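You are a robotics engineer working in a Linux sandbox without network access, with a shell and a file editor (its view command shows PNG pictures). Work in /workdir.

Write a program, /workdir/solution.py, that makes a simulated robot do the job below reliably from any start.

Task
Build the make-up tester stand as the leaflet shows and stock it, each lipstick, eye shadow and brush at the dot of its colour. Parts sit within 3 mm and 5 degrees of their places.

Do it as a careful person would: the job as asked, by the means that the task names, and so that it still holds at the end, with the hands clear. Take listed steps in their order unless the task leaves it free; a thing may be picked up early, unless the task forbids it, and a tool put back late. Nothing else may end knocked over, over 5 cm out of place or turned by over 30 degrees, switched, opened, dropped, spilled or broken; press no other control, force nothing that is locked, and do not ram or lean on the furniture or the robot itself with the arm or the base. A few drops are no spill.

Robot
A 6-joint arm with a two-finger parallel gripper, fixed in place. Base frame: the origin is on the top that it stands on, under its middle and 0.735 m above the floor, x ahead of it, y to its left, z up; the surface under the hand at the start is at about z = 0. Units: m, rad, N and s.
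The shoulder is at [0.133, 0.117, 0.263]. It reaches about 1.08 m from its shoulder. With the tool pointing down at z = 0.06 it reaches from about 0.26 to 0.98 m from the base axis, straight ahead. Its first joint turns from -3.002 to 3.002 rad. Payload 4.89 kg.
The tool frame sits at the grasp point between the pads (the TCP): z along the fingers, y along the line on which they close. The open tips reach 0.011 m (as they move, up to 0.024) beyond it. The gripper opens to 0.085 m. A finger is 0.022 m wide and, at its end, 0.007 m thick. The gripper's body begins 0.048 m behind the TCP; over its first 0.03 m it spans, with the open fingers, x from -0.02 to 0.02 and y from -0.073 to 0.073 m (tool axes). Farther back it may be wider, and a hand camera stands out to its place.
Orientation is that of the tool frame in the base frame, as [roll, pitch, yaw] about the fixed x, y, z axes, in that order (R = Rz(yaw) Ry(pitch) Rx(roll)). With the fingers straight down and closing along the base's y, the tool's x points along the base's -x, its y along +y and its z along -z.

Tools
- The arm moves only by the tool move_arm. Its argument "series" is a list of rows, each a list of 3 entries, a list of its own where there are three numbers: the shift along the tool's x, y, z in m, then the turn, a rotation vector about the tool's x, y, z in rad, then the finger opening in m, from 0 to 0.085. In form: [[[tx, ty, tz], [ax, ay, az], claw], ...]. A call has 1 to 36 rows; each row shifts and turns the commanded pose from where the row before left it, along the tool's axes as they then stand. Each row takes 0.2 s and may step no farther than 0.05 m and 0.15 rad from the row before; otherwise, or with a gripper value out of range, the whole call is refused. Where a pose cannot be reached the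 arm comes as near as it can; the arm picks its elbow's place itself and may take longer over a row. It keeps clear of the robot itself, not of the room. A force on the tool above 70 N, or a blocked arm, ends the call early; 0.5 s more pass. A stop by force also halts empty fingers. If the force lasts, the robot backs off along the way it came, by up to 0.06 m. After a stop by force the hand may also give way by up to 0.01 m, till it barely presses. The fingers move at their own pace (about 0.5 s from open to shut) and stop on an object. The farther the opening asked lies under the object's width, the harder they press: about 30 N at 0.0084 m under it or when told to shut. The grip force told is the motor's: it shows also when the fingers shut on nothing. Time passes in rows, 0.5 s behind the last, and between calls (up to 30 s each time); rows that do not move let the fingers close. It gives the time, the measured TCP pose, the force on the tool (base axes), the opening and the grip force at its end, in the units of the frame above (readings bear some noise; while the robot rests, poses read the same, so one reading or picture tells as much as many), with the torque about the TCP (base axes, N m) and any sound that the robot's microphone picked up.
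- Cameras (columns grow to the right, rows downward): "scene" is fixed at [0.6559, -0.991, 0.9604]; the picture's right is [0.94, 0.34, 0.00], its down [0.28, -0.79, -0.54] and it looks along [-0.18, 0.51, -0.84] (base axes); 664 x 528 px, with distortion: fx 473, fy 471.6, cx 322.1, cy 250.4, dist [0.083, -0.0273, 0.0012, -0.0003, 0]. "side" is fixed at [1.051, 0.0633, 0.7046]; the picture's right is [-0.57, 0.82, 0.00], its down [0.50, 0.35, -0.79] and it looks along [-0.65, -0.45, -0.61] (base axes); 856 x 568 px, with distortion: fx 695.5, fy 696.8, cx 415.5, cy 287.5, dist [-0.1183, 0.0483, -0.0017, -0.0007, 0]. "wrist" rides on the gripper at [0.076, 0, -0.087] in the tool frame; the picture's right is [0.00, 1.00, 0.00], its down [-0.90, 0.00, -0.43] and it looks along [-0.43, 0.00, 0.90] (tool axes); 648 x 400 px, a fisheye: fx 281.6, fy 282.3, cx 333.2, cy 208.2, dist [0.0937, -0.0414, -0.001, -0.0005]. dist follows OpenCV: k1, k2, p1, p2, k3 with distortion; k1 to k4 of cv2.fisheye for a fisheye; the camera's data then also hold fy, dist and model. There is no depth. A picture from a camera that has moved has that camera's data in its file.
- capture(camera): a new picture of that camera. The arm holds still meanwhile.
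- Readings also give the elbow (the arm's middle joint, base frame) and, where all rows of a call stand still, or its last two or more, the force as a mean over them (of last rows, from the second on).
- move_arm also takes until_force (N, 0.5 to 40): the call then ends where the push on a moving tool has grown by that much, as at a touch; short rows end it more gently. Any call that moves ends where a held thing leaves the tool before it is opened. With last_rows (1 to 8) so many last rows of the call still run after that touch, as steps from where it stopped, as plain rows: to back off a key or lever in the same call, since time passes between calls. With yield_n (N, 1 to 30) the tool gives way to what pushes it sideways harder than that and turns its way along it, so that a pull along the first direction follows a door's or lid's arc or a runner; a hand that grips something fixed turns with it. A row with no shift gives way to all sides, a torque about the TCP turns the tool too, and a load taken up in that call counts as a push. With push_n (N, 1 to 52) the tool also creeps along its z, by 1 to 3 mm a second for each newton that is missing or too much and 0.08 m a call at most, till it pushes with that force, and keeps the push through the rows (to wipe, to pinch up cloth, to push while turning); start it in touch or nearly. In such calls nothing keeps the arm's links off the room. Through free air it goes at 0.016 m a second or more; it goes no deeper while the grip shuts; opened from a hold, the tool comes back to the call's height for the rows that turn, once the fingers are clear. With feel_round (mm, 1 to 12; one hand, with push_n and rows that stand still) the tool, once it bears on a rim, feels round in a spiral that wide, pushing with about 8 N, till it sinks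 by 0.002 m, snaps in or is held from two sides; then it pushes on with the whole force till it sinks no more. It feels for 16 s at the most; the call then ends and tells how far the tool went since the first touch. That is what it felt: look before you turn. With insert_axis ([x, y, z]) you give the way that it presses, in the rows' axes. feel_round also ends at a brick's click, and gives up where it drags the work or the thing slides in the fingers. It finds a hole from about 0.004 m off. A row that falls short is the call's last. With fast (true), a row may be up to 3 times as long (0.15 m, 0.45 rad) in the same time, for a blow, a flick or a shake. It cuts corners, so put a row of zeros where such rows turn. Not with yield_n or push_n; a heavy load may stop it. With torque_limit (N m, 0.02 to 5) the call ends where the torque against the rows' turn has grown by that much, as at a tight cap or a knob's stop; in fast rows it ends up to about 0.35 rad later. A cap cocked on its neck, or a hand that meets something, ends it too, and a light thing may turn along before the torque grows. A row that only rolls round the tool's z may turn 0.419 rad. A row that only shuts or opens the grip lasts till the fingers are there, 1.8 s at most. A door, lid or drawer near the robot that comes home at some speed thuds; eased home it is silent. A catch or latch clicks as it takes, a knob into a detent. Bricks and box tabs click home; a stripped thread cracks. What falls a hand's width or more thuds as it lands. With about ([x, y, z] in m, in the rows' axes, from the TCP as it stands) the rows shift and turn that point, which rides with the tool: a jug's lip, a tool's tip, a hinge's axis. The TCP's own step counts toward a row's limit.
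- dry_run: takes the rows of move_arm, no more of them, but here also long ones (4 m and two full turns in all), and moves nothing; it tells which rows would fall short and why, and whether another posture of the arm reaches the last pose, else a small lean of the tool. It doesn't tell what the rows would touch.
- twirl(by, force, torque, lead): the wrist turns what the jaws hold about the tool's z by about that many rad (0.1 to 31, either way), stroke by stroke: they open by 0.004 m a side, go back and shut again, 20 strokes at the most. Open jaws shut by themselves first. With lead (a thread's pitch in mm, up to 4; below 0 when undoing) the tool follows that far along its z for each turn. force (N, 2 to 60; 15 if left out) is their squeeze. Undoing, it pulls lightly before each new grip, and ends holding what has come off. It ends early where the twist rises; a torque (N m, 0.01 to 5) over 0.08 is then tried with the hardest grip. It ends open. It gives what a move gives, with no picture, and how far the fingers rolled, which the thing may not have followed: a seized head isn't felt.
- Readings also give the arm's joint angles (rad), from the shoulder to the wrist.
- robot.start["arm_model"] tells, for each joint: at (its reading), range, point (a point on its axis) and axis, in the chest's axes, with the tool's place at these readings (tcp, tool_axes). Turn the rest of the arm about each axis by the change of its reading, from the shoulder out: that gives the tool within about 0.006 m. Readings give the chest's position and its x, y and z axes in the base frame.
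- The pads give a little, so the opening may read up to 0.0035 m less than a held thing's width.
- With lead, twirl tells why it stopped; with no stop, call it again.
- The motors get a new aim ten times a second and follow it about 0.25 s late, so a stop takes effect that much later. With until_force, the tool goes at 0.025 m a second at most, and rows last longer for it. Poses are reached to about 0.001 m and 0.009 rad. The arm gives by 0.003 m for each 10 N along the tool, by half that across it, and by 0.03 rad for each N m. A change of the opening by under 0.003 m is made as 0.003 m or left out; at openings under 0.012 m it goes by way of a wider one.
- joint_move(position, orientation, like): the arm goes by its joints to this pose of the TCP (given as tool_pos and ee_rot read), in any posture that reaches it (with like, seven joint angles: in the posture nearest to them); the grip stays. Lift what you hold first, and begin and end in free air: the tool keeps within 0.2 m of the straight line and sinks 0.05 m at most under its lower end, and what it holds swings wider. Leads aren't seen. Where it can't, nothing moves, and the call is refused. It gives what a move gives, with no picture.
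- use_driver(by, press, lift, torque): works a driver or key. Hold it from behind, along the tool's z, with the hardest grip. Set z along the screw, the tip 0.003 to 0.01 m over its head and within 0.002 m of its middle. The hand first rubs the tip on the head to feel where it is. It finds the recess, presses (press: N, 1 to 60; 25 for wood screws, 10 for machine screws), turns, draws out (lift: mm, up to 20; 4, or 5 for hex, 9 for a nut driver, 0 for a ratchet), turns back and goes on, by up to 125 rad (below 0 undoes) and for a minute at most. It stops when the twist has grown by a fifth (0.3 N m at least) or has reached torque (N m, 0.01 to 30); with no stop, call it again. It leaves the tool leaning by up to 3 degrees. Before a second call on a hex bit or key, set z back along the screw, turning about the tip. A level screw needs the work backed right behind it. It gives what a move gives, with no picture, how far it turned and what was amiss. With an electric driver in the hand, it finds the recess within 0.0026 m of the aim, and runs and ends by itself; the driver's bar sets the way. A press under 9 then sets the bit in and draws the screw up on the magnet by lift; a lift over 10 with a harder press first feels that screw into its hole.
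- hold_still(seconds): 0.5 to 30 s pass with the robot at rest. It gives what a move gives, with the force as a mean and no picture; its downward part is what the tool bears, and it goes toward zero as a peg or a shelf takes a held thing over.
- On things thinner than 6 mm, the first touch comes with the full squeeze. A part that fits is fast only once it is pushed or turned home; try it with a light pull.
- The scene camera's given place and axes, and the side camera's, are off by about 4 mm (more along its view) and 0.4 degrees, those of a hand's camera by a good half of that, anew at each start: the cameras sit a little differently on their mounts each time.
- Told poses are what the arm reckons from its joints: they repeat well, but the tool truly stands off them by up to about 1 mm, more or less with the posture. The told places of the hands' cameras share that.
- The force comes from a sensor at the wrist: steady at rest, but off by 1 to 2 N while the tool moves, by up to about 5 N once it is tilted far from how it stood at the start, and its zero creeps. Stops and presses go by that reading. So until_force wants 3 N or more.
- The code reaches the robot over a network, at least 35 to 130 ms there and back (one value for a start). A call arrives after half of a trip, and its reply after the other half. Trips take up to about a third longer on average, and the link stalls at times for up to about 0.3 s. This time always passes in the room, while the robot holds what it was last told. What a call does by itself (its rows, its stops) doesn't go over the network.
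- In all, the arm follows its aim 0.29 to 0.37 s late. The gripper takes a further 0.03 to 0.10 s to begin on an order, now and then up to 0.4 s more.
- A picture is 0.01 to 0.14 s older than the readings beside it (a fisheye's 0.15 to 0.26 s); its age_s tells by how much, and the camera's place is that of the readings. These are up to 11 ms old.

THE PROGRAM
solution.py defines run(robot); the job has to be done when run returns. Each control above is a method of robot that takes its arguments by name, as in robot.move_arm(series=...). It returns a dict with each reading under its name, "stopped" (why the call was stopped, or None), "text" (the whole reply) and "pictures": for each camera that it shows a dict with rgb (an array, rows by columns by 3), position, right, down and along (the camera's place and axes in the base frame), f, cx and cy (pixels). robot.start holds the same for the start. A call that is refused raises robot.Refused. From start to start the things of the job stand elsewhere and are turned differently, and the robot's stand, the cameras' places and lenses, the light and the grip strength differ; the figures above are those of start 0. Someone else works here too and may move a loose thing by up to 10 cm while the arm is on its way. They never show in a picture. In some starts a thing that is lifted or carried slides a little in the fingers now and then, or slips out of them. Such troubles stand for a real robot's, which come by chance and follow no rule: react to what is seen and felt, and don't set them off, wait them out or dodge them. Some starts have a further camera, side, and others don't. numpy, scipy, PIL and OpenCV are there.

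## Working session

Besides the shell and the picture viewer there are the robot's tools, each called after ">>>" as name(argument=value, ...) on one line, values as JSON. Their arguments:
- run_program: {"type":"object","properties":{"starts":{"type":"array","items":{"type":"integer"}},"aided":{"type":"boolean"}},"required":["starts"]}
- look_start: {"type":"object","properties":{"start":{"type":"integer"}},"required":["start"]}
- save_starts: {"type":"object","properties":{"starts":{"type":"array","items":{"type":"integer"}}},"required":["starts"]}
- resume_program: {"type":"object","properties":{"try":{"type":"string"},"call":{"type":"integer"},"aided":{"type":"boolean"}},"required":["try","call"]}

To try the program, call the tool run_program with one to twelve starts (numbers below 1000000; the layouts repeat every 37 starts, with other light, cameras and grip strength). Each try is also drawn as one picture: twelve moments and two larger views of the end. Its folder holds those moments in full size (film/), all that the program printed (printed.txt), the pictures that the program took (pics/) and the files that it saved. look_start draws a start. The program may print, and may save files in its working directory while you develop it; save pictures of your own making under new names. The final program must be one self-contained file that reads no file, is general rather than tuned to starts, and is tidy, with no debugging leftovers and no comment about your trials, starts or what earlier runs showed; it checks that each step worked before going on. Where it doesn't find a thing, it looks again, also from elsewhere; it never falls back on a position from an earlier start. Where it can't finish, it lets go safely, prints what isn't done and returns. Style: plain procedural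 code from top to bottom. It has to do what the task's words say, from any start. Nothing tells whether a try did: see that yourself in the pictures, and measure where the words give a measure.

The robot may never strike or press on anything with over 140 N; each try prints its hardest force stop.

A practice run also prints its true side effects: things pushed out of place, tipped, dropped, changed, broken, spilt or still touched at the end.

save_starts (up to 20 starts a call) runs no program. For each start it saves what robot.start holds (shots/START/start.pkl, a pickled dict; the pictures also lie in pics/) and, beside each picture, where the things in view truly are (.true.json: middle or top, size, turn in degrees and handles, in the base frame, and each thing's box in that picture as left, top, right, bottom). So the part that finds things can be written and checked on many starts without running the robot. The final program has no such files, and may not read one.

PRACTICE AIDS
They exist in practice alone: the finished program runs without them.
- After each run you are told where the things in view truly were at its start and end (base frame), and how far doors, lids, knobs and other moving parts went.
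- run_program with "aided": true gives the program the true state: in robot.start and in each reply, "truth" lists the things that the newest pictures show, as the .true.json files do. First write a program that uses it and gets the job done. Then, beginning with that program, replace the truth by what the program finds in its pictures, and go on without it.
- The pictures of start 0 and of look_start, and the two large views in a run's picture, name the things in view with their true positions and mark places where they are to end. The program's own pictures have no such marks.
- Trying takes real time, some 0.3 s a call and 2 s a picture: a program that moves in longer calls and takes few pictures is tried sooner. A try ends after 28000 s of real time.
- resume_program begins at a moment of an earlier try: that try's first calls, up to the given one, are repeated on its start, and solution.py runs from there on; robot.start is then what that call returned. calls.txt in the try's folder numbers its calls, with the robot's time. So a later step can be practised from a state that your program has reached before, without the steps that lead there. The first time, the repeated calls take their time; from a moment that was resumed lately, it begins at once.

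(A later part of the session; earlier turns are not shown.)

```bash
cd /workdir && cat src/a_head.py src/h_look.py
```

```text
"""Build the make-up tester stand and stock it.

The steps follow the leaflet: riser, lipsticks, eye shadows, posts, mirror, header, brushes.
Every part is found in the hand camera's pictures, looked at again just before it is gripped,
measured in the fingers, felt into its seat and then looked at once more.

Lengths are in metres, except in the tables of shapes, which are in millimetres.
A pose is a 4 x 4 matrix in the robot's base frame. A part's origin is the middle of its foot.
"""
from itertools import groupby, islice, permutations, product
from types import SimpleNamespace

import cv2
import numpy as np
from scipy.ndimage import maximum_filter1d
from scipy.optimize import least_squares, linear_sum_assignment
from scipy.spatial.transform import Rotation

MM = 0.001
X, Y, Z = np.eye(3)


# ------------------------------------------------------------------ geometry

def turn(vector):
    return cv2.Rodrigues(np.array(vector, float))[0]


def turn_of(matrix):
    return Rotation.from_matrix(matrix).as_rotvec()


def pose_of(position=(0, 0, 0), axes=np.eye(3)):
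    pose = np.eye(4)
    pose[:3, :3] = axes
    pose[:3, 3] = position
    return pose


def upright(x, y, z, yaw=0.0):
    return pose_of((x, y, z), turn(Z * yaw))


def shifted(pose, shift):
    return pose_of(pose[:3, 3] + shift, pose[:3, :3])


def inverse(pose):
    return pose_of(-pose[:3, 3] @ pose[:3, :3], pose[:3, :3].T)


def carried(pose, points):
    return np.asarray(points) @ pose[:3, :3].T + pose[:3, 3]


def yaw_of(pose):
    return np.arctan2(pose[1, 0], pose[0, 0])


def is_upright(pose):
    return pose[2, 2] > 0.95


def length(vectors):
    return np.linalg.norm(vectors, axis=-1)


def unit(vectors):
    return vectors / np.maximum(length(vectors), 1e-12)[..., None]


def wrapped(angle, period=2 * np.pi):
    return (angle + period / 2) % period - period / 2


def angle_between(a, b):
    return np.arccos(np.clip(unit(a) @ unit(b), -1, 1))


def circle(count):
    """Unit vectors all round the z axis."""
    angles = (np.arange(count) + 0.5) * 2 * np.pi / count
    return np.stack([np.cos(angles), np.sin(angles), 0 * angles], 1)



# ------------------------------------------------------------------ knowing where things are

def middle_of(thing, pose=None):
    return carried(thing.pose if pose is None else pose, thing.points.mean(0))


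def screens_for(job, thing):
    """What may hide a thing's edges."""
    return obstacles(job, [thing] + thing.members)[1:]


def along_row(job, pose):
    """A post's pose turned along the row of holders that it shares with the brushes; None if it is not in that row."""
    ways = np.array([(part.pose - pose)[:3, 3] * (1, 1, 0) for part in loose_parts(job, pose[:3, 3], 0.23)
                     if part.kind == "brush" and is_upright(part.pose)])
    if len(ways) < 2 or not is_upright(pose):
        return None
    way = unit(ways[length(ways).argmax()])
    if length(np.cross(ways, way)).max() > 0.004:
        return None
    return upright(*pose[:3, 3], yaw_of(pose) + wrapped(np.arctan2(way[1], way[0]) - yaw_of(pose), np.pi))


def end_error(views, header, pose, screens):
    """How far the header lies from a pose along its length, by where its red ends in the pictures."""
    way, middle, shifts = pose[:3, 0], middle_of(header, pose), np.arange(-220, 221) * MM / 2
    half_height, votes = middle[2] - bottom_of(placed(pose, header.shape.blocks)), -0.1 * np.abs(shifts)
    patch = np.array([way * x + np.cross(Z, way) * y for x in (-0.0015, 0, 0.0015) for y in (-0.005, 0, 0.005)])
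    for view, out in product(views, (way, -way)):
        red, green, _ = np.moveaxis(view.image / 255, -1, 0)
        redness = np.clip((red - green) * green - np.median((red - green) * green), 0, 0.3)
        ends = middle + out * header.points[:, 0].max() + np.outer(shifts, way)
        ends += np.outer(np.sign((ends - view.pose[:3, 3]) @ out), Z * half_height)
        inside, outside = (sample(redness, project(view, ends[:, None] + patch + out * d)).mean(1)
                           for d in (-0.002, 0.002))
        step = (inside - outside) * (outside < 0.5 * inside)
        peaks = step * (step > 0.02) * (step == maximum_filter1d(step, 25)) * in_sight(view, ends, screens)
        votes += np.convolve(peaks, np.hanning(15), "same")
    return shifts[votes.argmax()]


def best_lengthwise(views, bar, fit, freedom, screens):
    """A level bar's fit, or a better one along its length: where the header ends, or the riser's holes repeat."""
    if bar.kind == "header":
        errors, needed = [end_error(views, bar, fit.pose, screens)], 0.9 * fit.count
    else:
        errors, needed = np.arange(-3, 4) * (RISER_HOLES[1] - RISER_HOLES[0]) * MM, 1.03 * fit.count
    others = [fit_shape(views, bar.shape, fit.pose @ pose_of(X * error), freedom, (2, 2), screens)
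              for error in errors if abs(error) > 0.002]
    return max([other for other in others if other.count > needed], key=lambda other: other.count, default=fit)


def measure(job, views, thing, guess):
    """Fit a thing at rest to the pictures, near a rough guess."""
    screens, pivot = screens_for(job, thing), thing.points.mean(0)
    lever = np.ptp(carried(guess, thing.points), axis=0)[:2].max() / 2 * (thing.period > 0 or not is_upright(guess))
    if thing.kind == "post" and along_row(job, guess) is not None:
        guess, lever = along_row(job, guess), 0
    yaws = np.arange(-5, 5) * np.pi / 10 if thing.kind == "post" and 0 < lever < 0.02 else [0]
    slides = (0, -0.012, 0.012) if thing.kind == "riser" and lever > 0.05 else [0]
    starts = [nudged(guess, np.r_[guess[:3, 0] * slide, 0, 0, yaw], np.eye(3), pivot)
              for yaw, slide in product(yaws, slides)]
    guess = max((best_nearby(views, thing.shape, start, screens, pivot, lever) for start in starts),
                key=lambda option: option[0])[1]
    lean = 0.04 if thing.lost else 0.015 if thing.kind in HOLDERS or not is_upright(guess) else 0.003
    rise, lean = (0.005, 0.012) if thing.seat is None else (0.003, lean) if len(views) > 1 else (2e-5, 2e-4)
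    freedom = [0.008, 0.008, rise, lean, lean, 0.08 if lever else 1e-4]
    fit = fit_shape(views, thing.shape, guess, freedom, (4, 3, 2, 2), screens, pivot=pivot)
    return best_lengthwise(views, thing, fit, freedom, screens) if thing.kind in BARS and lever > 0.05 else fit


def overlaps(job, thing, pose):
    others = blocks_of([] if thing.members else standing(job, [thing]))
    return clearance(placed([pose], thing.shape.blocks), others)[0] < -0.005


def settle(job, thing, pose):
    """Note where a thing is. The base takes along what is built on it; a tall part off the base has a holder."""
    if thing.period == np.pi and thing.last is not None and pose[:3, 0] @ thing.last[:3, 0] < -0.7:
        pose = pose @ upright(0, 0, 0, np.pi) if pose[:3, 2] @ thing.last[:3, 2] > 0.7 else pose
    if thing is job.base:
        pose = upright(*pose[:2, 3], 0, yaw_of(pose))
        for part in [part for part in job.parts if part.done]:
            part.pose = pose @ inverse(thing.last) @ part.pose
    if thing.kind in HOLDERS and is_upright(pose) and not (thing.done or thing.lost):
        thing.holder = placed(pose, HOLDERS[thing.kind])
    thing.pose = thing.last = pose


def guesses(job, views, thing, middle, radius, fallen):
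    """The poses near a place at which the pictures may show a thing, with their scores."""
    if not thing.looks:
        return plate_candidates(views, thing, middle, radius) if len(views) > 1 and not fallen else []
    screens = screens_for(job, thing)
    if thing.lost:
        rests, decks = thing.rests * (not fallen), blocks_of([job.base])
    else:
        rests, decks = thing.rests[1:] if fallen else thing.rests[:1], NOTHING
    return [guess for rest in rests for guise in guises(thing, rest)
            for guess in candidates(views, guise, rest, middle, radius, screens, decks)]


def propped(thing, pose):
    """A pose; for a post or brush that has fallen, those near it in which one end may rest on something."""
    if not thing.lost or thing.kind not in HOLDERS or is_upright(pose):
        return [pose]
    way, ground = pose[:3, 2], bottom_of(placed(pose, thing.shape.blocks))
    poses = [pose_of(pose[:3, 3] + way * slide, turn(np.cross(Z, way) * pitch) @ pose[:3, :3])
             for pitch, slide in product(np.arange(-3, 4) / 10, (0, -0.015, 0.015))]
    return [shifted(pose, Z * (ground - bottom_of(placed(pose, thing.shape.blocks)))) for pose in poses]


def twins(a, b):
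    """Whether two things differ in their colours at most."""
    return a is b or a.kind == b.kind != "brush"


def colour_costs(shades, things, power):
    """How far the tones seen at some places are from each thing's, if the light makes all paler or darker alike."""
    wanted = tones(paled([[look.colour for look in painted(thing)] for thing in things], power))
    errors = (np.array(shades)[:, None] - wanted) * (1, 1, 0.4)
    return np.nansum(errors ** 2, (2, 3)) + 0.2 * abs(np.log(power)) / len(shades)


def sort_by_colour(things):
    """Deal out the places of the lipsticks, and those of the eye shadows, so that the colours agree best in all."""
    for kind in ("lipstick", "shadow"):
        group = [thing for thing in things if thing.kind == kind]
        found = [(thing.pose, thing.shades) for thing in group if thing.pose is not None]
        if found:
            tables = [colour_costs([shades for _, shades in found], group, power) for power in (0.7, 1, 1.35, 1.8)]
            costs = min(tables, key=lambda table: table[linear_sum_assignment(table)].sum())
            note("costs", kind, np.array(costs))
            for thing in group:
                thing.pose = thing.shades = None
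            for i, j in zip(*linear_sum_assignment(costs)):
                group[j].pose, group[j].shades = found[i]
                group[j].last = group[j].pose


def is_sunken(thing, pose):
    return thing.seat is not None and bottom_of(placed(pose, thing.shape.blocks)) < -0.0035


def is_convincing(thing, fit, proof):
    """Whether edges and colours show a thing well enough. That a part lies fallen takes more, unless it was lost."""
    if thing.seat is None:
        return fit.support > 0.25 and fit.share > 0.34 and proof > 0.4 * (0.7 - fit.share)
    share = 0.44 if is_upright(fit.pose) else 0.5 if thing.lost else 0.62
    colours = 0.08 if thing.lost and fit.share > 0.75 and not is_upright(fit.pose) else 0.25
    return fit.support > 0.25 and fit.share > share and proof > colours and not is_sunken(thing, fit.pose)


def find_things(job, views, things, middle, radius):
    """Look for some things near a place, first upright and then fallen; those that are found get their poses."""
    missing = [thing for thing in things if thing.pose is None]
    for fallen in (False, True) if views else ():
        sightings = []
        for thing in [thing for thing in missing if thing.pose is None]:
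            screens = screens_for(job, thing)
            for score, guess in guesses(job, views, thing, middle, radius, fallen):
                if score > 0.12 and not overlaps(job, thing, guess):
                    fit = max((measure(job, views, thing, pose) for pose in propped(thing, guess)),
                              key=lambda option: option.count)
                    proof = colour_proof(views, thing, fit.pose, screens)
                    note("sight", thing.name, middle_of(thing, fit.pose), fit.pose[2, 2], score, proof, fit.share, fit.support)
                    if is_convincing(thing, fit, proof):
                        sightings.append((fit.support * fit.share * proof, thing, fit.pose))
        for _, seen, pose in sorted(sightings, key=lambda sighting: -sighting[0]):
            thing = next((t for t in [seen] + missing if t.pose is None and twins(t, seen)), None)
            if thing is not None and not overlaps(job, thing, pose):
                settle(job, thing, pose)
                shown = tones_shown(views, thing, pose, screens_for(job, thing))
                thing.shades = np.array([np.median(t, 0) if len(t) else np.full(3, np.nan) for t in shown])
    sort_by_colour(missing)


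def find_again(job, views, thing, radius):
    """Look for a thing near where it was; if it is not found, it keeps its former pose."""
    former, thing.pose = thing.pose, None
    find_things(job, views, [thing], middle_of(thing, former), radius)
    thing.pose = former if thing.pose is None else thing.pose


def confirm(job, views, thing):
    """Measure a thing where it should be; says whether the pictures show it there."""
    fit = measure(job, views, thing, thing.pose)
    proof = colour_proof(views, thing, fit.pose, screens_for(job, thing))
    note("confirm", thing.name, (fit.pose - thing.pose)[:3, 3] * 1000, proof, fit.share, fit.support)
    if fit.share + 0.25 * proof < 0.45 or fit.support < 0.08 or proof < 0.05 or is_sunken(thing, fit.pose):
        return False
    settle(job, thing, fit.pose)
    return True


def find_right_side(job, bar):
    """Look at a bar from its sides, and turn its pose about its length until its holes are where they show."""
    views, centre, ground = [], bar.shape.blocks[0, :3], bottom_of(blocks_of([bar]))
    for normal in [way for way in np.vstack([bar.pose[:3, 1:3].T, -bar.pose[:3, 1:3].T]) if way[2] > -0.5]:
        view = view_from_above(job, middle_of(bar), 0.24, side=normal + 0.8 * Z)
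        views += [view] * (view is not None)
    poses = [nudged(bar.pose, np.r_[0, 0, 0, bar.pose[:3, 0] * i * np.pi / 2], np.eye(3), centre) for i in range(4)]
    fits = [measure(job, views, bar, shifted(pose, Z * (ground - bottom_of(placed(pose, bar.shape.blocks)))))
            for pose in poses]
    note("side", *[np.r_[f.pose[2, :3], f.count, f.share] for f in fits])
    settle(job, bar, max(fits, key=lambda fit: fit.count * fit.share).pose)


def loose_parts(job, place, radius):
    return [part for part in standing(job, [job.base, job.leaflet])
            if not part.done and length((middle_of(part) - place)[:2]) < radius]


def look_over(job, place):
    """Look afresh at all the parts that stand round a place, and for those that are missing."""
    views = views_of(job, place, 0.34, 3)
    doubted = [part for part in loose_parts(job, place, 0.22) if not confirm(job, views, part)]
    for part in doubted:
        part.pose = None
    find_things(job, views, job.parts, place, 0.24)
    for part in doubted:
        part.pose = part.last if part.pose is None else part.pose


def check_neighbours(job, views, part):
    """Look for those loose parts near a part that no longer show where they were."""
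    for other in [other for other in loose_parts(job, middle_of(part), 0.2) if other is not part]:
        if colour_proof(views, other, other.pose, screens_for(job, other)) < 0.15:
            if measure(job, views, other, other.pose).share < 0.45:
                find_again(job, views, other, 0.13)
                note("neighbour", other.name, other.pose[:3, 3])


def fixed_views(job):
    """A picture from each fixed camera that this start has."""
    names = [name for name in job.robot.start["pictures"] if name != "wrist"]
    return [make_view(job.robot.capture(camera=name)["pictures"][name]) for name in names]


def hints(job, parts):
    """Where the fixed cameras may show some parts: rows of a part, a place and a weight."""
    joints, rows = np.delete(job.reading["joint angles"], 2), []
    arm = np.vstack([arm_blocks([joints])[0], placed(job.hand, hand_blocks(job.gap))])
    for view, part in product(fixed_views(job), [part for part in parts if part.looks]):
        screens = np.vstack([arm, screens_for(job, part)])
        for rest in part.rests[:2]:
            for score, pose in candidates([view], part, rest, (0.4, 0), 0.95, screens, count=2):
                place = middle_of(part, pose)
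                weight = score * np.exp(-(length(place - job.base.pose[:3, 3]) / 0.7) ** 4)
                rows += [(part, place * (1, 1, 0), weight)] * bool(weight > 0.15 and not overlaps(job, part, pose))
    return rows


def find_from_afar(job, thing):
    """Find a large thing with the fixed cameras; failing that, again with the hand elsewhere and with its camera."""
    for swing in (None, 0, 0.5, -0.9, -0.5):
        if swing is not None:
            swing_high(job, swing)
        for view in fixed_views(job) + ([] if swing is None else [snapshot(job)]):
            find_things(job, [view], [thing], (0.4, 0), 0.95)
            if thing.pose is not None:
                return
    raise RuntimeError(f"the {thing.name} was not found")


def calibrate(job):
    """Measure how the hand camera sits on its mount, from views of the base with the hand turned both ways."""
    base, matches, heading = job.base, [], None
    stations = [(0, -0.05, 0.30), (0, 0.05, 0.21), (np.pi, 0.05, 0.21), (np.pi, -0.05, 0.30)]
    for _ in range(12):
        spin, along, distance = stations[len(matches)]
        if not matches:
            swing = np.arctan2(base.pose[1, 3], base.pose[0, 3])
            heading = swing + np.pi / 2
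        view = view_from_above(job, carried(base.pose, X * along), distance, heading=heading + spin)
        last, base.pose = base.pose, None
        find_things(job, [view] * (view is not None), [base], last[:3, 3], 0.2)
        if base.pose is None:
            find_from_afar(job, base)
            matches = []
        elif matches and apart(last, base.pose)[0] > 0.02:
            matches = []
        else:
            seen = measure(job, [view], base, base.pose).pose
            matches.append(match_edges(view, base.shape, seen, NOTHING, 2))
        if len(matches) == len(stations):
            break
    else:
        raise RuntimeError("the hand camera could not be measured")

    def errors(x):
        for match in matches:
            match.view.pose = match.view.told @ pose_of(x[:3], turn(x[3:6]))
        pose = upright(x[6], x[7], 0, x[8])
        misses = [edge_errors(match, pose) * np.sqrt(match.weights) for match in matches]
        return np.concatenate(misses + [x[:3] / 0.006, x[3:6] / 0.012])

    rough = least_squares(errors, np.r_[np.zeros(6), base.pose[:2, 3], yaw_of(base.pose)], x_scale=0.001).x
    x = least_squares(errors, rough, loss="cauchy", f_scale=0.4, x_scale=0.001).x
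    job.mount = pose_of(x[:3], turn(x[3:6]))
    settle(job, base, upright(x[6], x[7], 0, x[8]))
    note("mount", x[:3] * 1000, np.degrees(x[3:6]), np.median(np.abs(errors(x))), np.percentile(np.abs(errors(x)), 90))


def is_in_working_area(job, place):
    x, y, _ = carried(inverse(job.table), place)
    return abs(x) < 0.6 and -0.45 < y < 0.14 and length(place[:2]) > 0.2


def likeliest_place(rows, visited):
    """The middle of the weightiest cluster of hints that have not been visited, or None."""
    rows = [row for row in rows if row[0].pose is None and all(length(row[1] - place) > 0.13 for place in visited)]
    if not rows:
        return None
    places, weights = np.array([row[1] for row in rows]), np.array([row[2] for row in rows]) ** 3
    near = length(places[:, None] - places) < 0.2
    cluster = near[(near @ weights).argmax()]
    return weights[cluster] @ places[cluster] / weights[cluster].sum()


def survey(job, parts):
    """Find some parts with the hand camera: where the fixed cameras hint at them, and then all over the table."""
    grid = carried(job.table, [(x, y, 0) for x in np.linspace(-0.45, 0.45, 5) for y in (-0.28, -0.05)])
    for patience in (4, 14):
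        missing, visited, middle = [part for part in parts if part.pose is None], [], job.base.pose[:3, 3]
        rows = hints(job, missing) if missing else []
        rows += [(part, middle_of(part, part.last) * (1, 1, 0), 2) for part in missing if part.last is not None]
        rows += [(part, place, 0.01 / (0.2 + length(place - middle))) for part in missing for place in grid]
        rows = [row for row in rows if is_in_working_area(job, row[1])]
        while len(visited) < patience and likeliest_place(rows, visited) is not None:
            visited.append(likeliest_place(rows, visited))
            note("visit", visited[-1])
            look_over(job, visited[-1])
        for part in parts:
            part.lost |= part.pose is None
    sort_by_colour(parts)
```

```bash
cd /workdir && cat src/i_grip.py src/e_arm.py src/y_start.py; cat dev/t15.py; cat dev/data.py; cat dev/build.sh; ls; ls tries | tail -30
```

```text
# ------------------------------------------------------------------ choosing a grip

def rolls(wide, high):
    return [(X * i * np.pi / 2, high if i % 2 else wide) for i in range(4)]


# For each kind, in millimetres and best first: the pairs of faces (their turn, and the width between them),
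# the places of the pads along x and along z, and how far the thing is drawn out of and led into a seat.
# The header is taken off its middle, so that the hand camera sees its end.
GRIPS = {"leaflet": ([(0 * Z, 3), (Z * np.pi, 3)], (0, 40, -40), (290,), 10, 10),
         "riser": (rolls(30, 28), (0, 25, -25, 50, -50), (17, 20, 25), 15, 6),
         "lipstick": ([(0 * Z, 18)], (0,), (28, 32, 24), 18, 14.5),
         "shadow": ([(0 * Z, 36)], (0,), (17,), 12, 6),
         "post": ([(0 * Z, 14), (Z * np.pi / 2, 18)], (0,), (105, 120, 85, 65), 28, 18),
         "mirror": ([(0 * Z, 4)], (0, 25, -25, 50, -50), (72, 86), 30, 117),
         "header": (rolls(23, 31), (-20, -40, -56, -68, -80, 20, 40, 56, 68, 80), (14, 20, 25), 18, 12),
         "brush": ([(0 * Z, 10.3)], (0,), (66, 76, 55, 86, 44), 28, 18)}
FALLEN_HEIGHTS = {"shadow": (1,), "post": (34, 22, 10), "brush": (34, 22, 10)}


def grips(thing):
    """The ways to hold a thing, best first: their cost, the tool's pose in the thing's frame, and the width."""
    faces, alongs, heights, _, _ = GRIPS[thing.kind]
    own, found = thing.shape.blocks, []
    most = 135 if thing.lost else 90
    tilts = np.arange(-most, most + 1, 7.5 if thing.kind in ("brush", "mirror", "header") else 15)
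    heights += FALLEN_HEIGHTS.get(thing.kind, ()) * thing.lost
    sways = (0, 0.035, -0.035) if thing.kind == "mirror" else (0,)
    for (face, (spin, width)), x, (rank, z), depth, tilt, sway in product(enumerate(faces), alongs, enumerate(heights),
                                                                          (9, 4, -1), tilts, sways):
        axes = turn(X * sway) @ turn(Y * np.radians(tilt)) @ DOWN
        tool = pose_of((x * MM, own[0, 1], z * MM) + axes[:, 2] * (depth * MM - tip_reach(width * MM)), axes)
        cost = 0.3 * face + abs(x - alongs[0]) / 60 + 0.15 * rank + (9 - depth) / 10
        cost += (tilt / 45) ** 2 + 0.1 * (tilt != 0) + 0.6 * (sway != 0)
        found.append((cost, pose_of(own[0, :3], turn(spin)) @ shifted(tool, -own[0, :3]), width * MM))
    hands = {w * MM: np.vstack([hand_blocks((w + 7) * MM)[:2], hand_blocks((w + 2) * MM)[2:]]) for _, w in faces}
    free = clearance(np.array([placed(tool, hands[width]) for _, tool, width in found]), own)
    return sorted([grip for grip, gap in zip(found, free) if gap > 0.002], key=lambda grip: grip[0])


def likenesses(thing):
    """The turns about its z axis that leave a thing the same."""
    return [upright(0, 0, 0, yaw) for yaw in np.arange(0, 6.28, thing.period or np.pi / 12)]


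def backed(pose, distance):
    return shifted(pose, -distance * pose[:3, 2])


def stand_off(thing, pose, tool):
    """How far the hand must back off from a grip for its finger tips to be clear of the thing."""
    local = carried(inverse(tool) @ pose, thing.points)
    return 0.025 + 0.014 - local[np.abs(local[:, 0]) < 0.02, 2].min()


def is_sensible(hand):
    """Whether the fingers point down or level, with neither of them under the other."""
    return hand[2, 2] < 0.05 and abs(hand[2, 1]) < 0.6


def best_access(job, thing, pose, tool, width, rise):
    """Of the hand poses that hold a thing at a pose with this grip, the best one: cost, likeness and opening."""
    options = [(like, pose @ like @ tool) for like in likenesses(thing)]
    options = [(like, hand) for like, hand in options if is_sensible(hand) and within_easy_reach(hand)]
    if not options:
        return None
    bottom = bottom_of(placed(pose, thing.shape.blocks))
    floor = placed(upright(*pose[:2, 3], bottom), [block(400, 400, (-20, 0))])
    ground = np.vstack([obstacles(job, [thing])] + [floor] * int(bottom < 0.01))
    free = room([hand for _, hand in options], width + 0.006, ground)
    options = [option for option, gap in zip(options, free) if gap > 0.0012]
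    if not options:
        return None
    away = stand_off(thing, np.eye(4), tool)
    ways = [[hand] + [backed(hand, away * s) for s in (0.25, 0.6, 1)] + [shifted(hand, Z * rise * s) for s in (0.5, 1)]
            for _, hand in options]
    others = [t for t in standing(job, [thing, job.base]) if not (t.done and t.kind == "riser")]
    world, choices = np.vstack([ROBOT_STAND, blocks_of(others)]), []
    for side, extra in ((0.007, 0), (0.003, 0.25)):
        free = room([p for way in ways for p in way], width + 2 * side, world).reshape(len(ways), -1).min(1)
        for (like, hand), way, gap in zip(options, ways, free):
            if gap > 0.0008:
                cost = extra + 2 * max(0, 1 - gap / 0.009) ** 2 + strain(hand) + 0.04 * effort(job.hand, hand)
                choices.append((cost, like, width + 2 * side, way))
    for cost, like, opening, way in sorted(choices, key=lambda choice: choice[0]):
        if room(way, opening, ground).min() > 0.0008:
            return cost, like, opening
    return None


def strain(pose):
    """A cost that grows as the joints near their limits."""
    joints = joints_at(pose)
    return (np.maximum(0, 1 - np.minimum(joints - JOINT_LOW, JOINT_HIGH - joints) / 0.4) ** 2).sum() * 0.5


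def access_to_take(job, thing, tool, width):
    return best_access(job, thing, thing.pose, tool, width, GRIPS[thing.kind][3] * MM)


def plan_carry(job, thing, target, depth, choice=None):
    """The best grip (of a choice, if given) with which a thing can be both taken and set down at a target, or None."""
    best, likes = None, likenesses(thing)
    for cost, tool, width in choice or grips(thing):
        if best is not None and cost > best.cost - 0.15:
            break
        if not all(any(is_sensible(pose @ like @ tool) for like in likes) for pose in (thing.pose, target)):
            continue
        pick = access_to_take(job, thing, tool, width)
        put = pick and best_access(job, thing, target, tool, width, depth + 0.012)
        if put:
            cost += pick[0] + put[0] + sum(apart(tool, failed)[1] < 0.1 for failed in thing.failed_grips)
            if best is None or cost < best.cost:
                best = SimpleNamespace(cost=cost, grip=tool, tool=pick[1] @ tool, width=width, opening=pick[2],
                                       target=target, spin=put[1] @ inverse(pick[1]), release=put[2], direct=False)
    return best

# ------------------------------------------------------------------ the arm

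SHOULDER = np.array([0.06, 0.0, 0.263])
UPPER_ARM, FOREARM, SIDE_STEP, WRIST_STEP, HAND_LENGTH = 0.425, 0.392, 0.134, 0.1, 0.242
JOINT_LOW = np.array([-2.95, -1.63, 0.18, -1.13, 0.25, -3.03])
JOINT_HIGH = np.array([2.95, 1.93, 2.8, 4.74, 2.9, 3.03])
EASY_LOW = JOINT_LOW + (0.18, 0.18, 0.12, 0.18, 0.18, 0.17)
EASY_HIGH = JOINT_HIGH - (0.1, 0.1, 0.04, 0.1, 0.1, 0.17)
OPEN, SQUEEZE = 0.085, 0.009
DOWN = np.diag([-1.0, 1, -1])


def joints_at(pose):
    """The six joint angles that put the tool at a pose with the elbow up, or None if it is out of reach."""
    wrist = pose[:3, 3] - HAND_LENGTH * pose[:3, 2] - SHOULDER
    span = np.hypot(wrist[0], wrist[1])
    if span < SIDE_STEP + 0.04:
        return None
    swing = np.arctan2(wrist[1], wrist[0]) - np.arcsin(SIDE_STEP / span)
    local = turn(-Z * swing)
    (ax, _, az), (wx, _, wz), (ahead, _, up) = local @ pose[:3, 0], local @ pose[:3, 2], local @ wrist
    pitch, lean = np.arctan2(-wx, -wz), np.arcsin(np.clip(local[1] @ pose[:3, 2], -1, 1))
    ahead, up = ahead - WRIST_STEP * np.cos(pitch), up + WRIST_STEP * np.sin(pitch)
    bend = (ahead ** 2 + up ** 2 - UPPER_ARM ** 2 - FOREARM ** 2) / (2 * UPPER_ARM * FOREARM)
    if abs(bend) > 1:
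        return None
    elbow = np.arccos(bend)
    lift = np.arctan2(ahead, up) - np.arctan2(FOREARM * np.sin(elbow), UPPER_ARM + FOREARM * bend)
    zero = np.array([-np.cos(pitch), 0, np.sin(pitch)])
    roll = np.arctan2(local @ pose[:3, 0] @ np.cross(local @ pose[:3, 2], zero), ax * zero[0] + az * zero[2])
    joints = np.array([swing, lift, elbow, lift + elbow - pitch, np.pi / 2 - lean, roll])
    return joints if (joints > JOINT_LOW).all() and (joints < JOINT_HIGH).all() else None


def within_easy_reach(pose):
    joints = joints_at(pose)
    return joints is not None and (joints > EASY_LOW).all() and (joints < EASY_HIGH).all()


def arm_at(joints):
    """The poses of upper arm, forearm, wrist and tool at these joint angles."""
    swing, lift, elbow, flex, lean, roll = joints
    upper = pose_of(SHOULDER, turn(Z * swing) @ turn(Y * lift))
    fore = upper @ pose_of(Z * UPPER_ARM, turn(Y * elbow))
    wrist = fore @ pose_of(Z * FOREARM + Y * SIDE_STEP, turn(-Y * flex))
    axes = turn(X * (np.pi / 2 - lean)) @ DOWN @ turn(Z * roll)
    return upper, fore, wrist, wrist @ pose_of(X * WRIST_STEP + HAND_LENGTH * axes[:, 2], axes)


def hand_pose(reading):
    return pose_of(reading["tool_pos"], Rotation.from_euler("xyz", reading["ee_rot"]).as_matrix())


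def between(a, b, share):
    spin = turn(share * turn_of(b[:3, :3] @ a[:3, :3].T))
    return pose_of(a[:3, 3] + share * (b[:3, 3] - a[:3, 3]), spin @ a[:3, :3])


def apart(a, b):
    """Distance and angle between two poses."""
    return length(a[:3, 3] - b[:3, 3]), length(turn_of(a[:3, :3].T @ b[:3, :3]))


def line(a, b, step):
    """The poses after a on the straight way to b."""
    distance, angle = apart(a, b)
    count = max(1, int(np.ceil(distance / step)), int(np.ceil(angle / 0.13)))
    return [between(a, b, (i + 1) / count) for i in range(count)]


def note_reading(job, reading):
    job.reading, job.hand = reading, hand_pose(reading)


def move(job, poses=(), gap=None, step=0.04, rest=2, **options):
    """Lead the tool from where it is in straight lines through some poses; returns why it stopped early, or None."""
    job.gap = job.gap if gap is None else float(np.clip(gap, 0, OPEN))
    stations = [job.hand]
    for pose in poses:
        stations += line(stations[-1], pose, step) if max(apart(stations[-1], pose)) > 2e-4 else []
    stations += stations[-1:] * rest
    steps = [inverse(a) @ b for a, b in zip(stations, stations[1:])]
    rows = [[np.round(s[:3, 3], 7).tolist(), np.round(turn_of(s[:3, :3]), 7).tolist(), job.gap] for s in steps]
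    for first in range(0, len(rows), 36):
        note_reading(job, job.robot.move_arm(series=rows[first:first + 36], **options))
        if job.reading["stopped"]:
            break
    return job.reading["stopped"]


def holds(job):
    """Whether something keeps the fingers apart."""
    return job.reading["finger_gap"] > job.gap + 0.0015 and "left the tool" not in (job.reading["stopped"] or "")


def load_blocks(job):
    return NOTHING if job.load is None else placed(job.hold, job.load.shape.blocks)


def snapshot(job):
    """A picture of the hand camera. Its place is reckoned from the tool's, so that both have the same error."""
    picture = job.robot.capture(camera="wrist")["pictures"]["wrist"]
    hand, load = placed(job.hand, hand_blocks(job.reading["finger_gap"])[:-3]), placed(job.hand, load_blocks(job))
    return make_view({**picture, "position": carried(job.hand, job.camera[:3, 3])}, job.mount, hand, load)


# ------------------------------------------------------------------ the job

def start_job(robot):
    job = SimpleNamespace(robot=robot, gap=OPEN, mount=np.eye(4), load=None, hold=None,
                          leaflet=make_leaflet(), base=make_base(), parts=make_parts(),
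                          table=None, leaflet_home=None, vacated=[])
    job.riser, job.posts = job.parts[0], [part for part in job.parts if part.kind == "post"]
    job.things = [job.leaflet, job.base] + job.parts
    note_reading(job, robot.start)
    job.camera = inverse(job.hand) @ make_view(robot.start["pictures"]["wrist"]).told
    return job
from data import *
ims=[];lab=[]
for run,name,pos,t0,t1 in [('041_start560','yellow',(.7214,-.4623,.021),800,830),('041_start133','teal',(.411,-.227,.022),780,810),('041_start133','yellow',(.471,-.187,.021),1362,1392),('041_start133','green',(.4055,-.0527,.021),1040,1101),('041_start135','yellow',(.7946,.1024,.021),1357,1390),('041_start135','green',(.5985,.289,.021),975,1018)]:
    job,D,V=load(run); k=0
    for i,e in enumerate(D['log']):
        if t0<e['t']<t1 and k<6:
            v=V[i]; c=np.int32(np.ravel(project(v,np.array(pos))))
            h=int(v.focal[0]*.045/length(v.pose[:3,3]-pos)); im=cv2.copyMakeBorder(np.uint8(np.clip(v.image[...,::-1],0,255)),300,300,300,300,0)
            x,y=np.clip(c,0,[647,399])+300; ims.append(im[y-h:y+h,x-h:x+h]); lab.append(f'{run[-3:]} {name} {e["t"]:.0f}'); k+=1
    while k<6: ims.append(np.zeros((10,10,3),np.uint8)); lab.append(''); k+=1
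mont(ims,'../v/a.png',6,220,lab)
from dbg import *
import time,re
L=lib(); globals().update({k:v for k,v in L.items() if not k.startswith('__')})
def nt(*a): print(*[np.round(x,3) if isinstance(x,(np.ndarray,float,np.floating)) else x for x in a])
L['note']=lambda *a:None
from fake import Fake
S8=[0,1,7,12,4,3,9,24,33,5,15]
def load(run):
    s=int(run.split('start')[1]); D=pickle.load(open(f'/workdir/runs/{run}/log.pkl','rb'))
    P=sorted(glob.glob(f'/workdir/runs/{run}/pics/*_wrist.png'))[1:]
    job=start_job(Fake(s%37,L)); job.mount=D['mount']
    job.leaflet.pose=D['poses']['leaflet']; job.base.pose=D['poses']['base']
    assert not P or len(P)==len(D['log']),(len(P),len(D['log']))
    class Lazy(dict):
        def __missing__(s,i):
            e=D['log'][i]; p=picture(P[i]); p['position']=e.get('place',p['position']); ld=[t for t in job.things if t.name==e['load']]; s[i]=make_view(p,job.mount,placed(e['hand'],hand_blocks(e['gap'])[:-3]),e.get('held',placed(e['hand']@e['hold'],ld[0].shape.blocks) if ld else NOTHING)); s[i].file=P[i]; return s[i]
    return job,D,Lazy()
def visits(run):
    job,D,V=load(run)
    N=[l for l in open(f'/workdir/runs/{run}/notes.txt') if ' visit ' in l]
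    ts=[float(l.split()[0]) for l in N]+[1e9]; pl=[np.array(eval(l.split('visit')[1])) for l in N]
    return job,[(p,[V[i] for i,e in enumerate(D['log']) if a<e['t']<=b+0.05 and e['t']>a+0.1]) for p,a,b in zip(pl,ts,ts[1:])]
def tpose(T,name):
    n={'riser':'lipstick riser'}.get(name,name)
    if n not in T: return None
    t=T[n]; m=t.get('middle') or t.get('centre'); return np.array(m),t
if __name__=='__main__': print(list(truth(0).values())[1])
#!/bin/bash
# usage: dev/build.sh [experiment file]
cd /workdir; cat src/*.py dev/hooks.py $1 > solution.py; python3 -c "import ast;ast.parse(open('solution.py').read())"
dev
pics
runs
shots
solution.py
src
start0
vls: cannot access 'tries': No such file or directory
```

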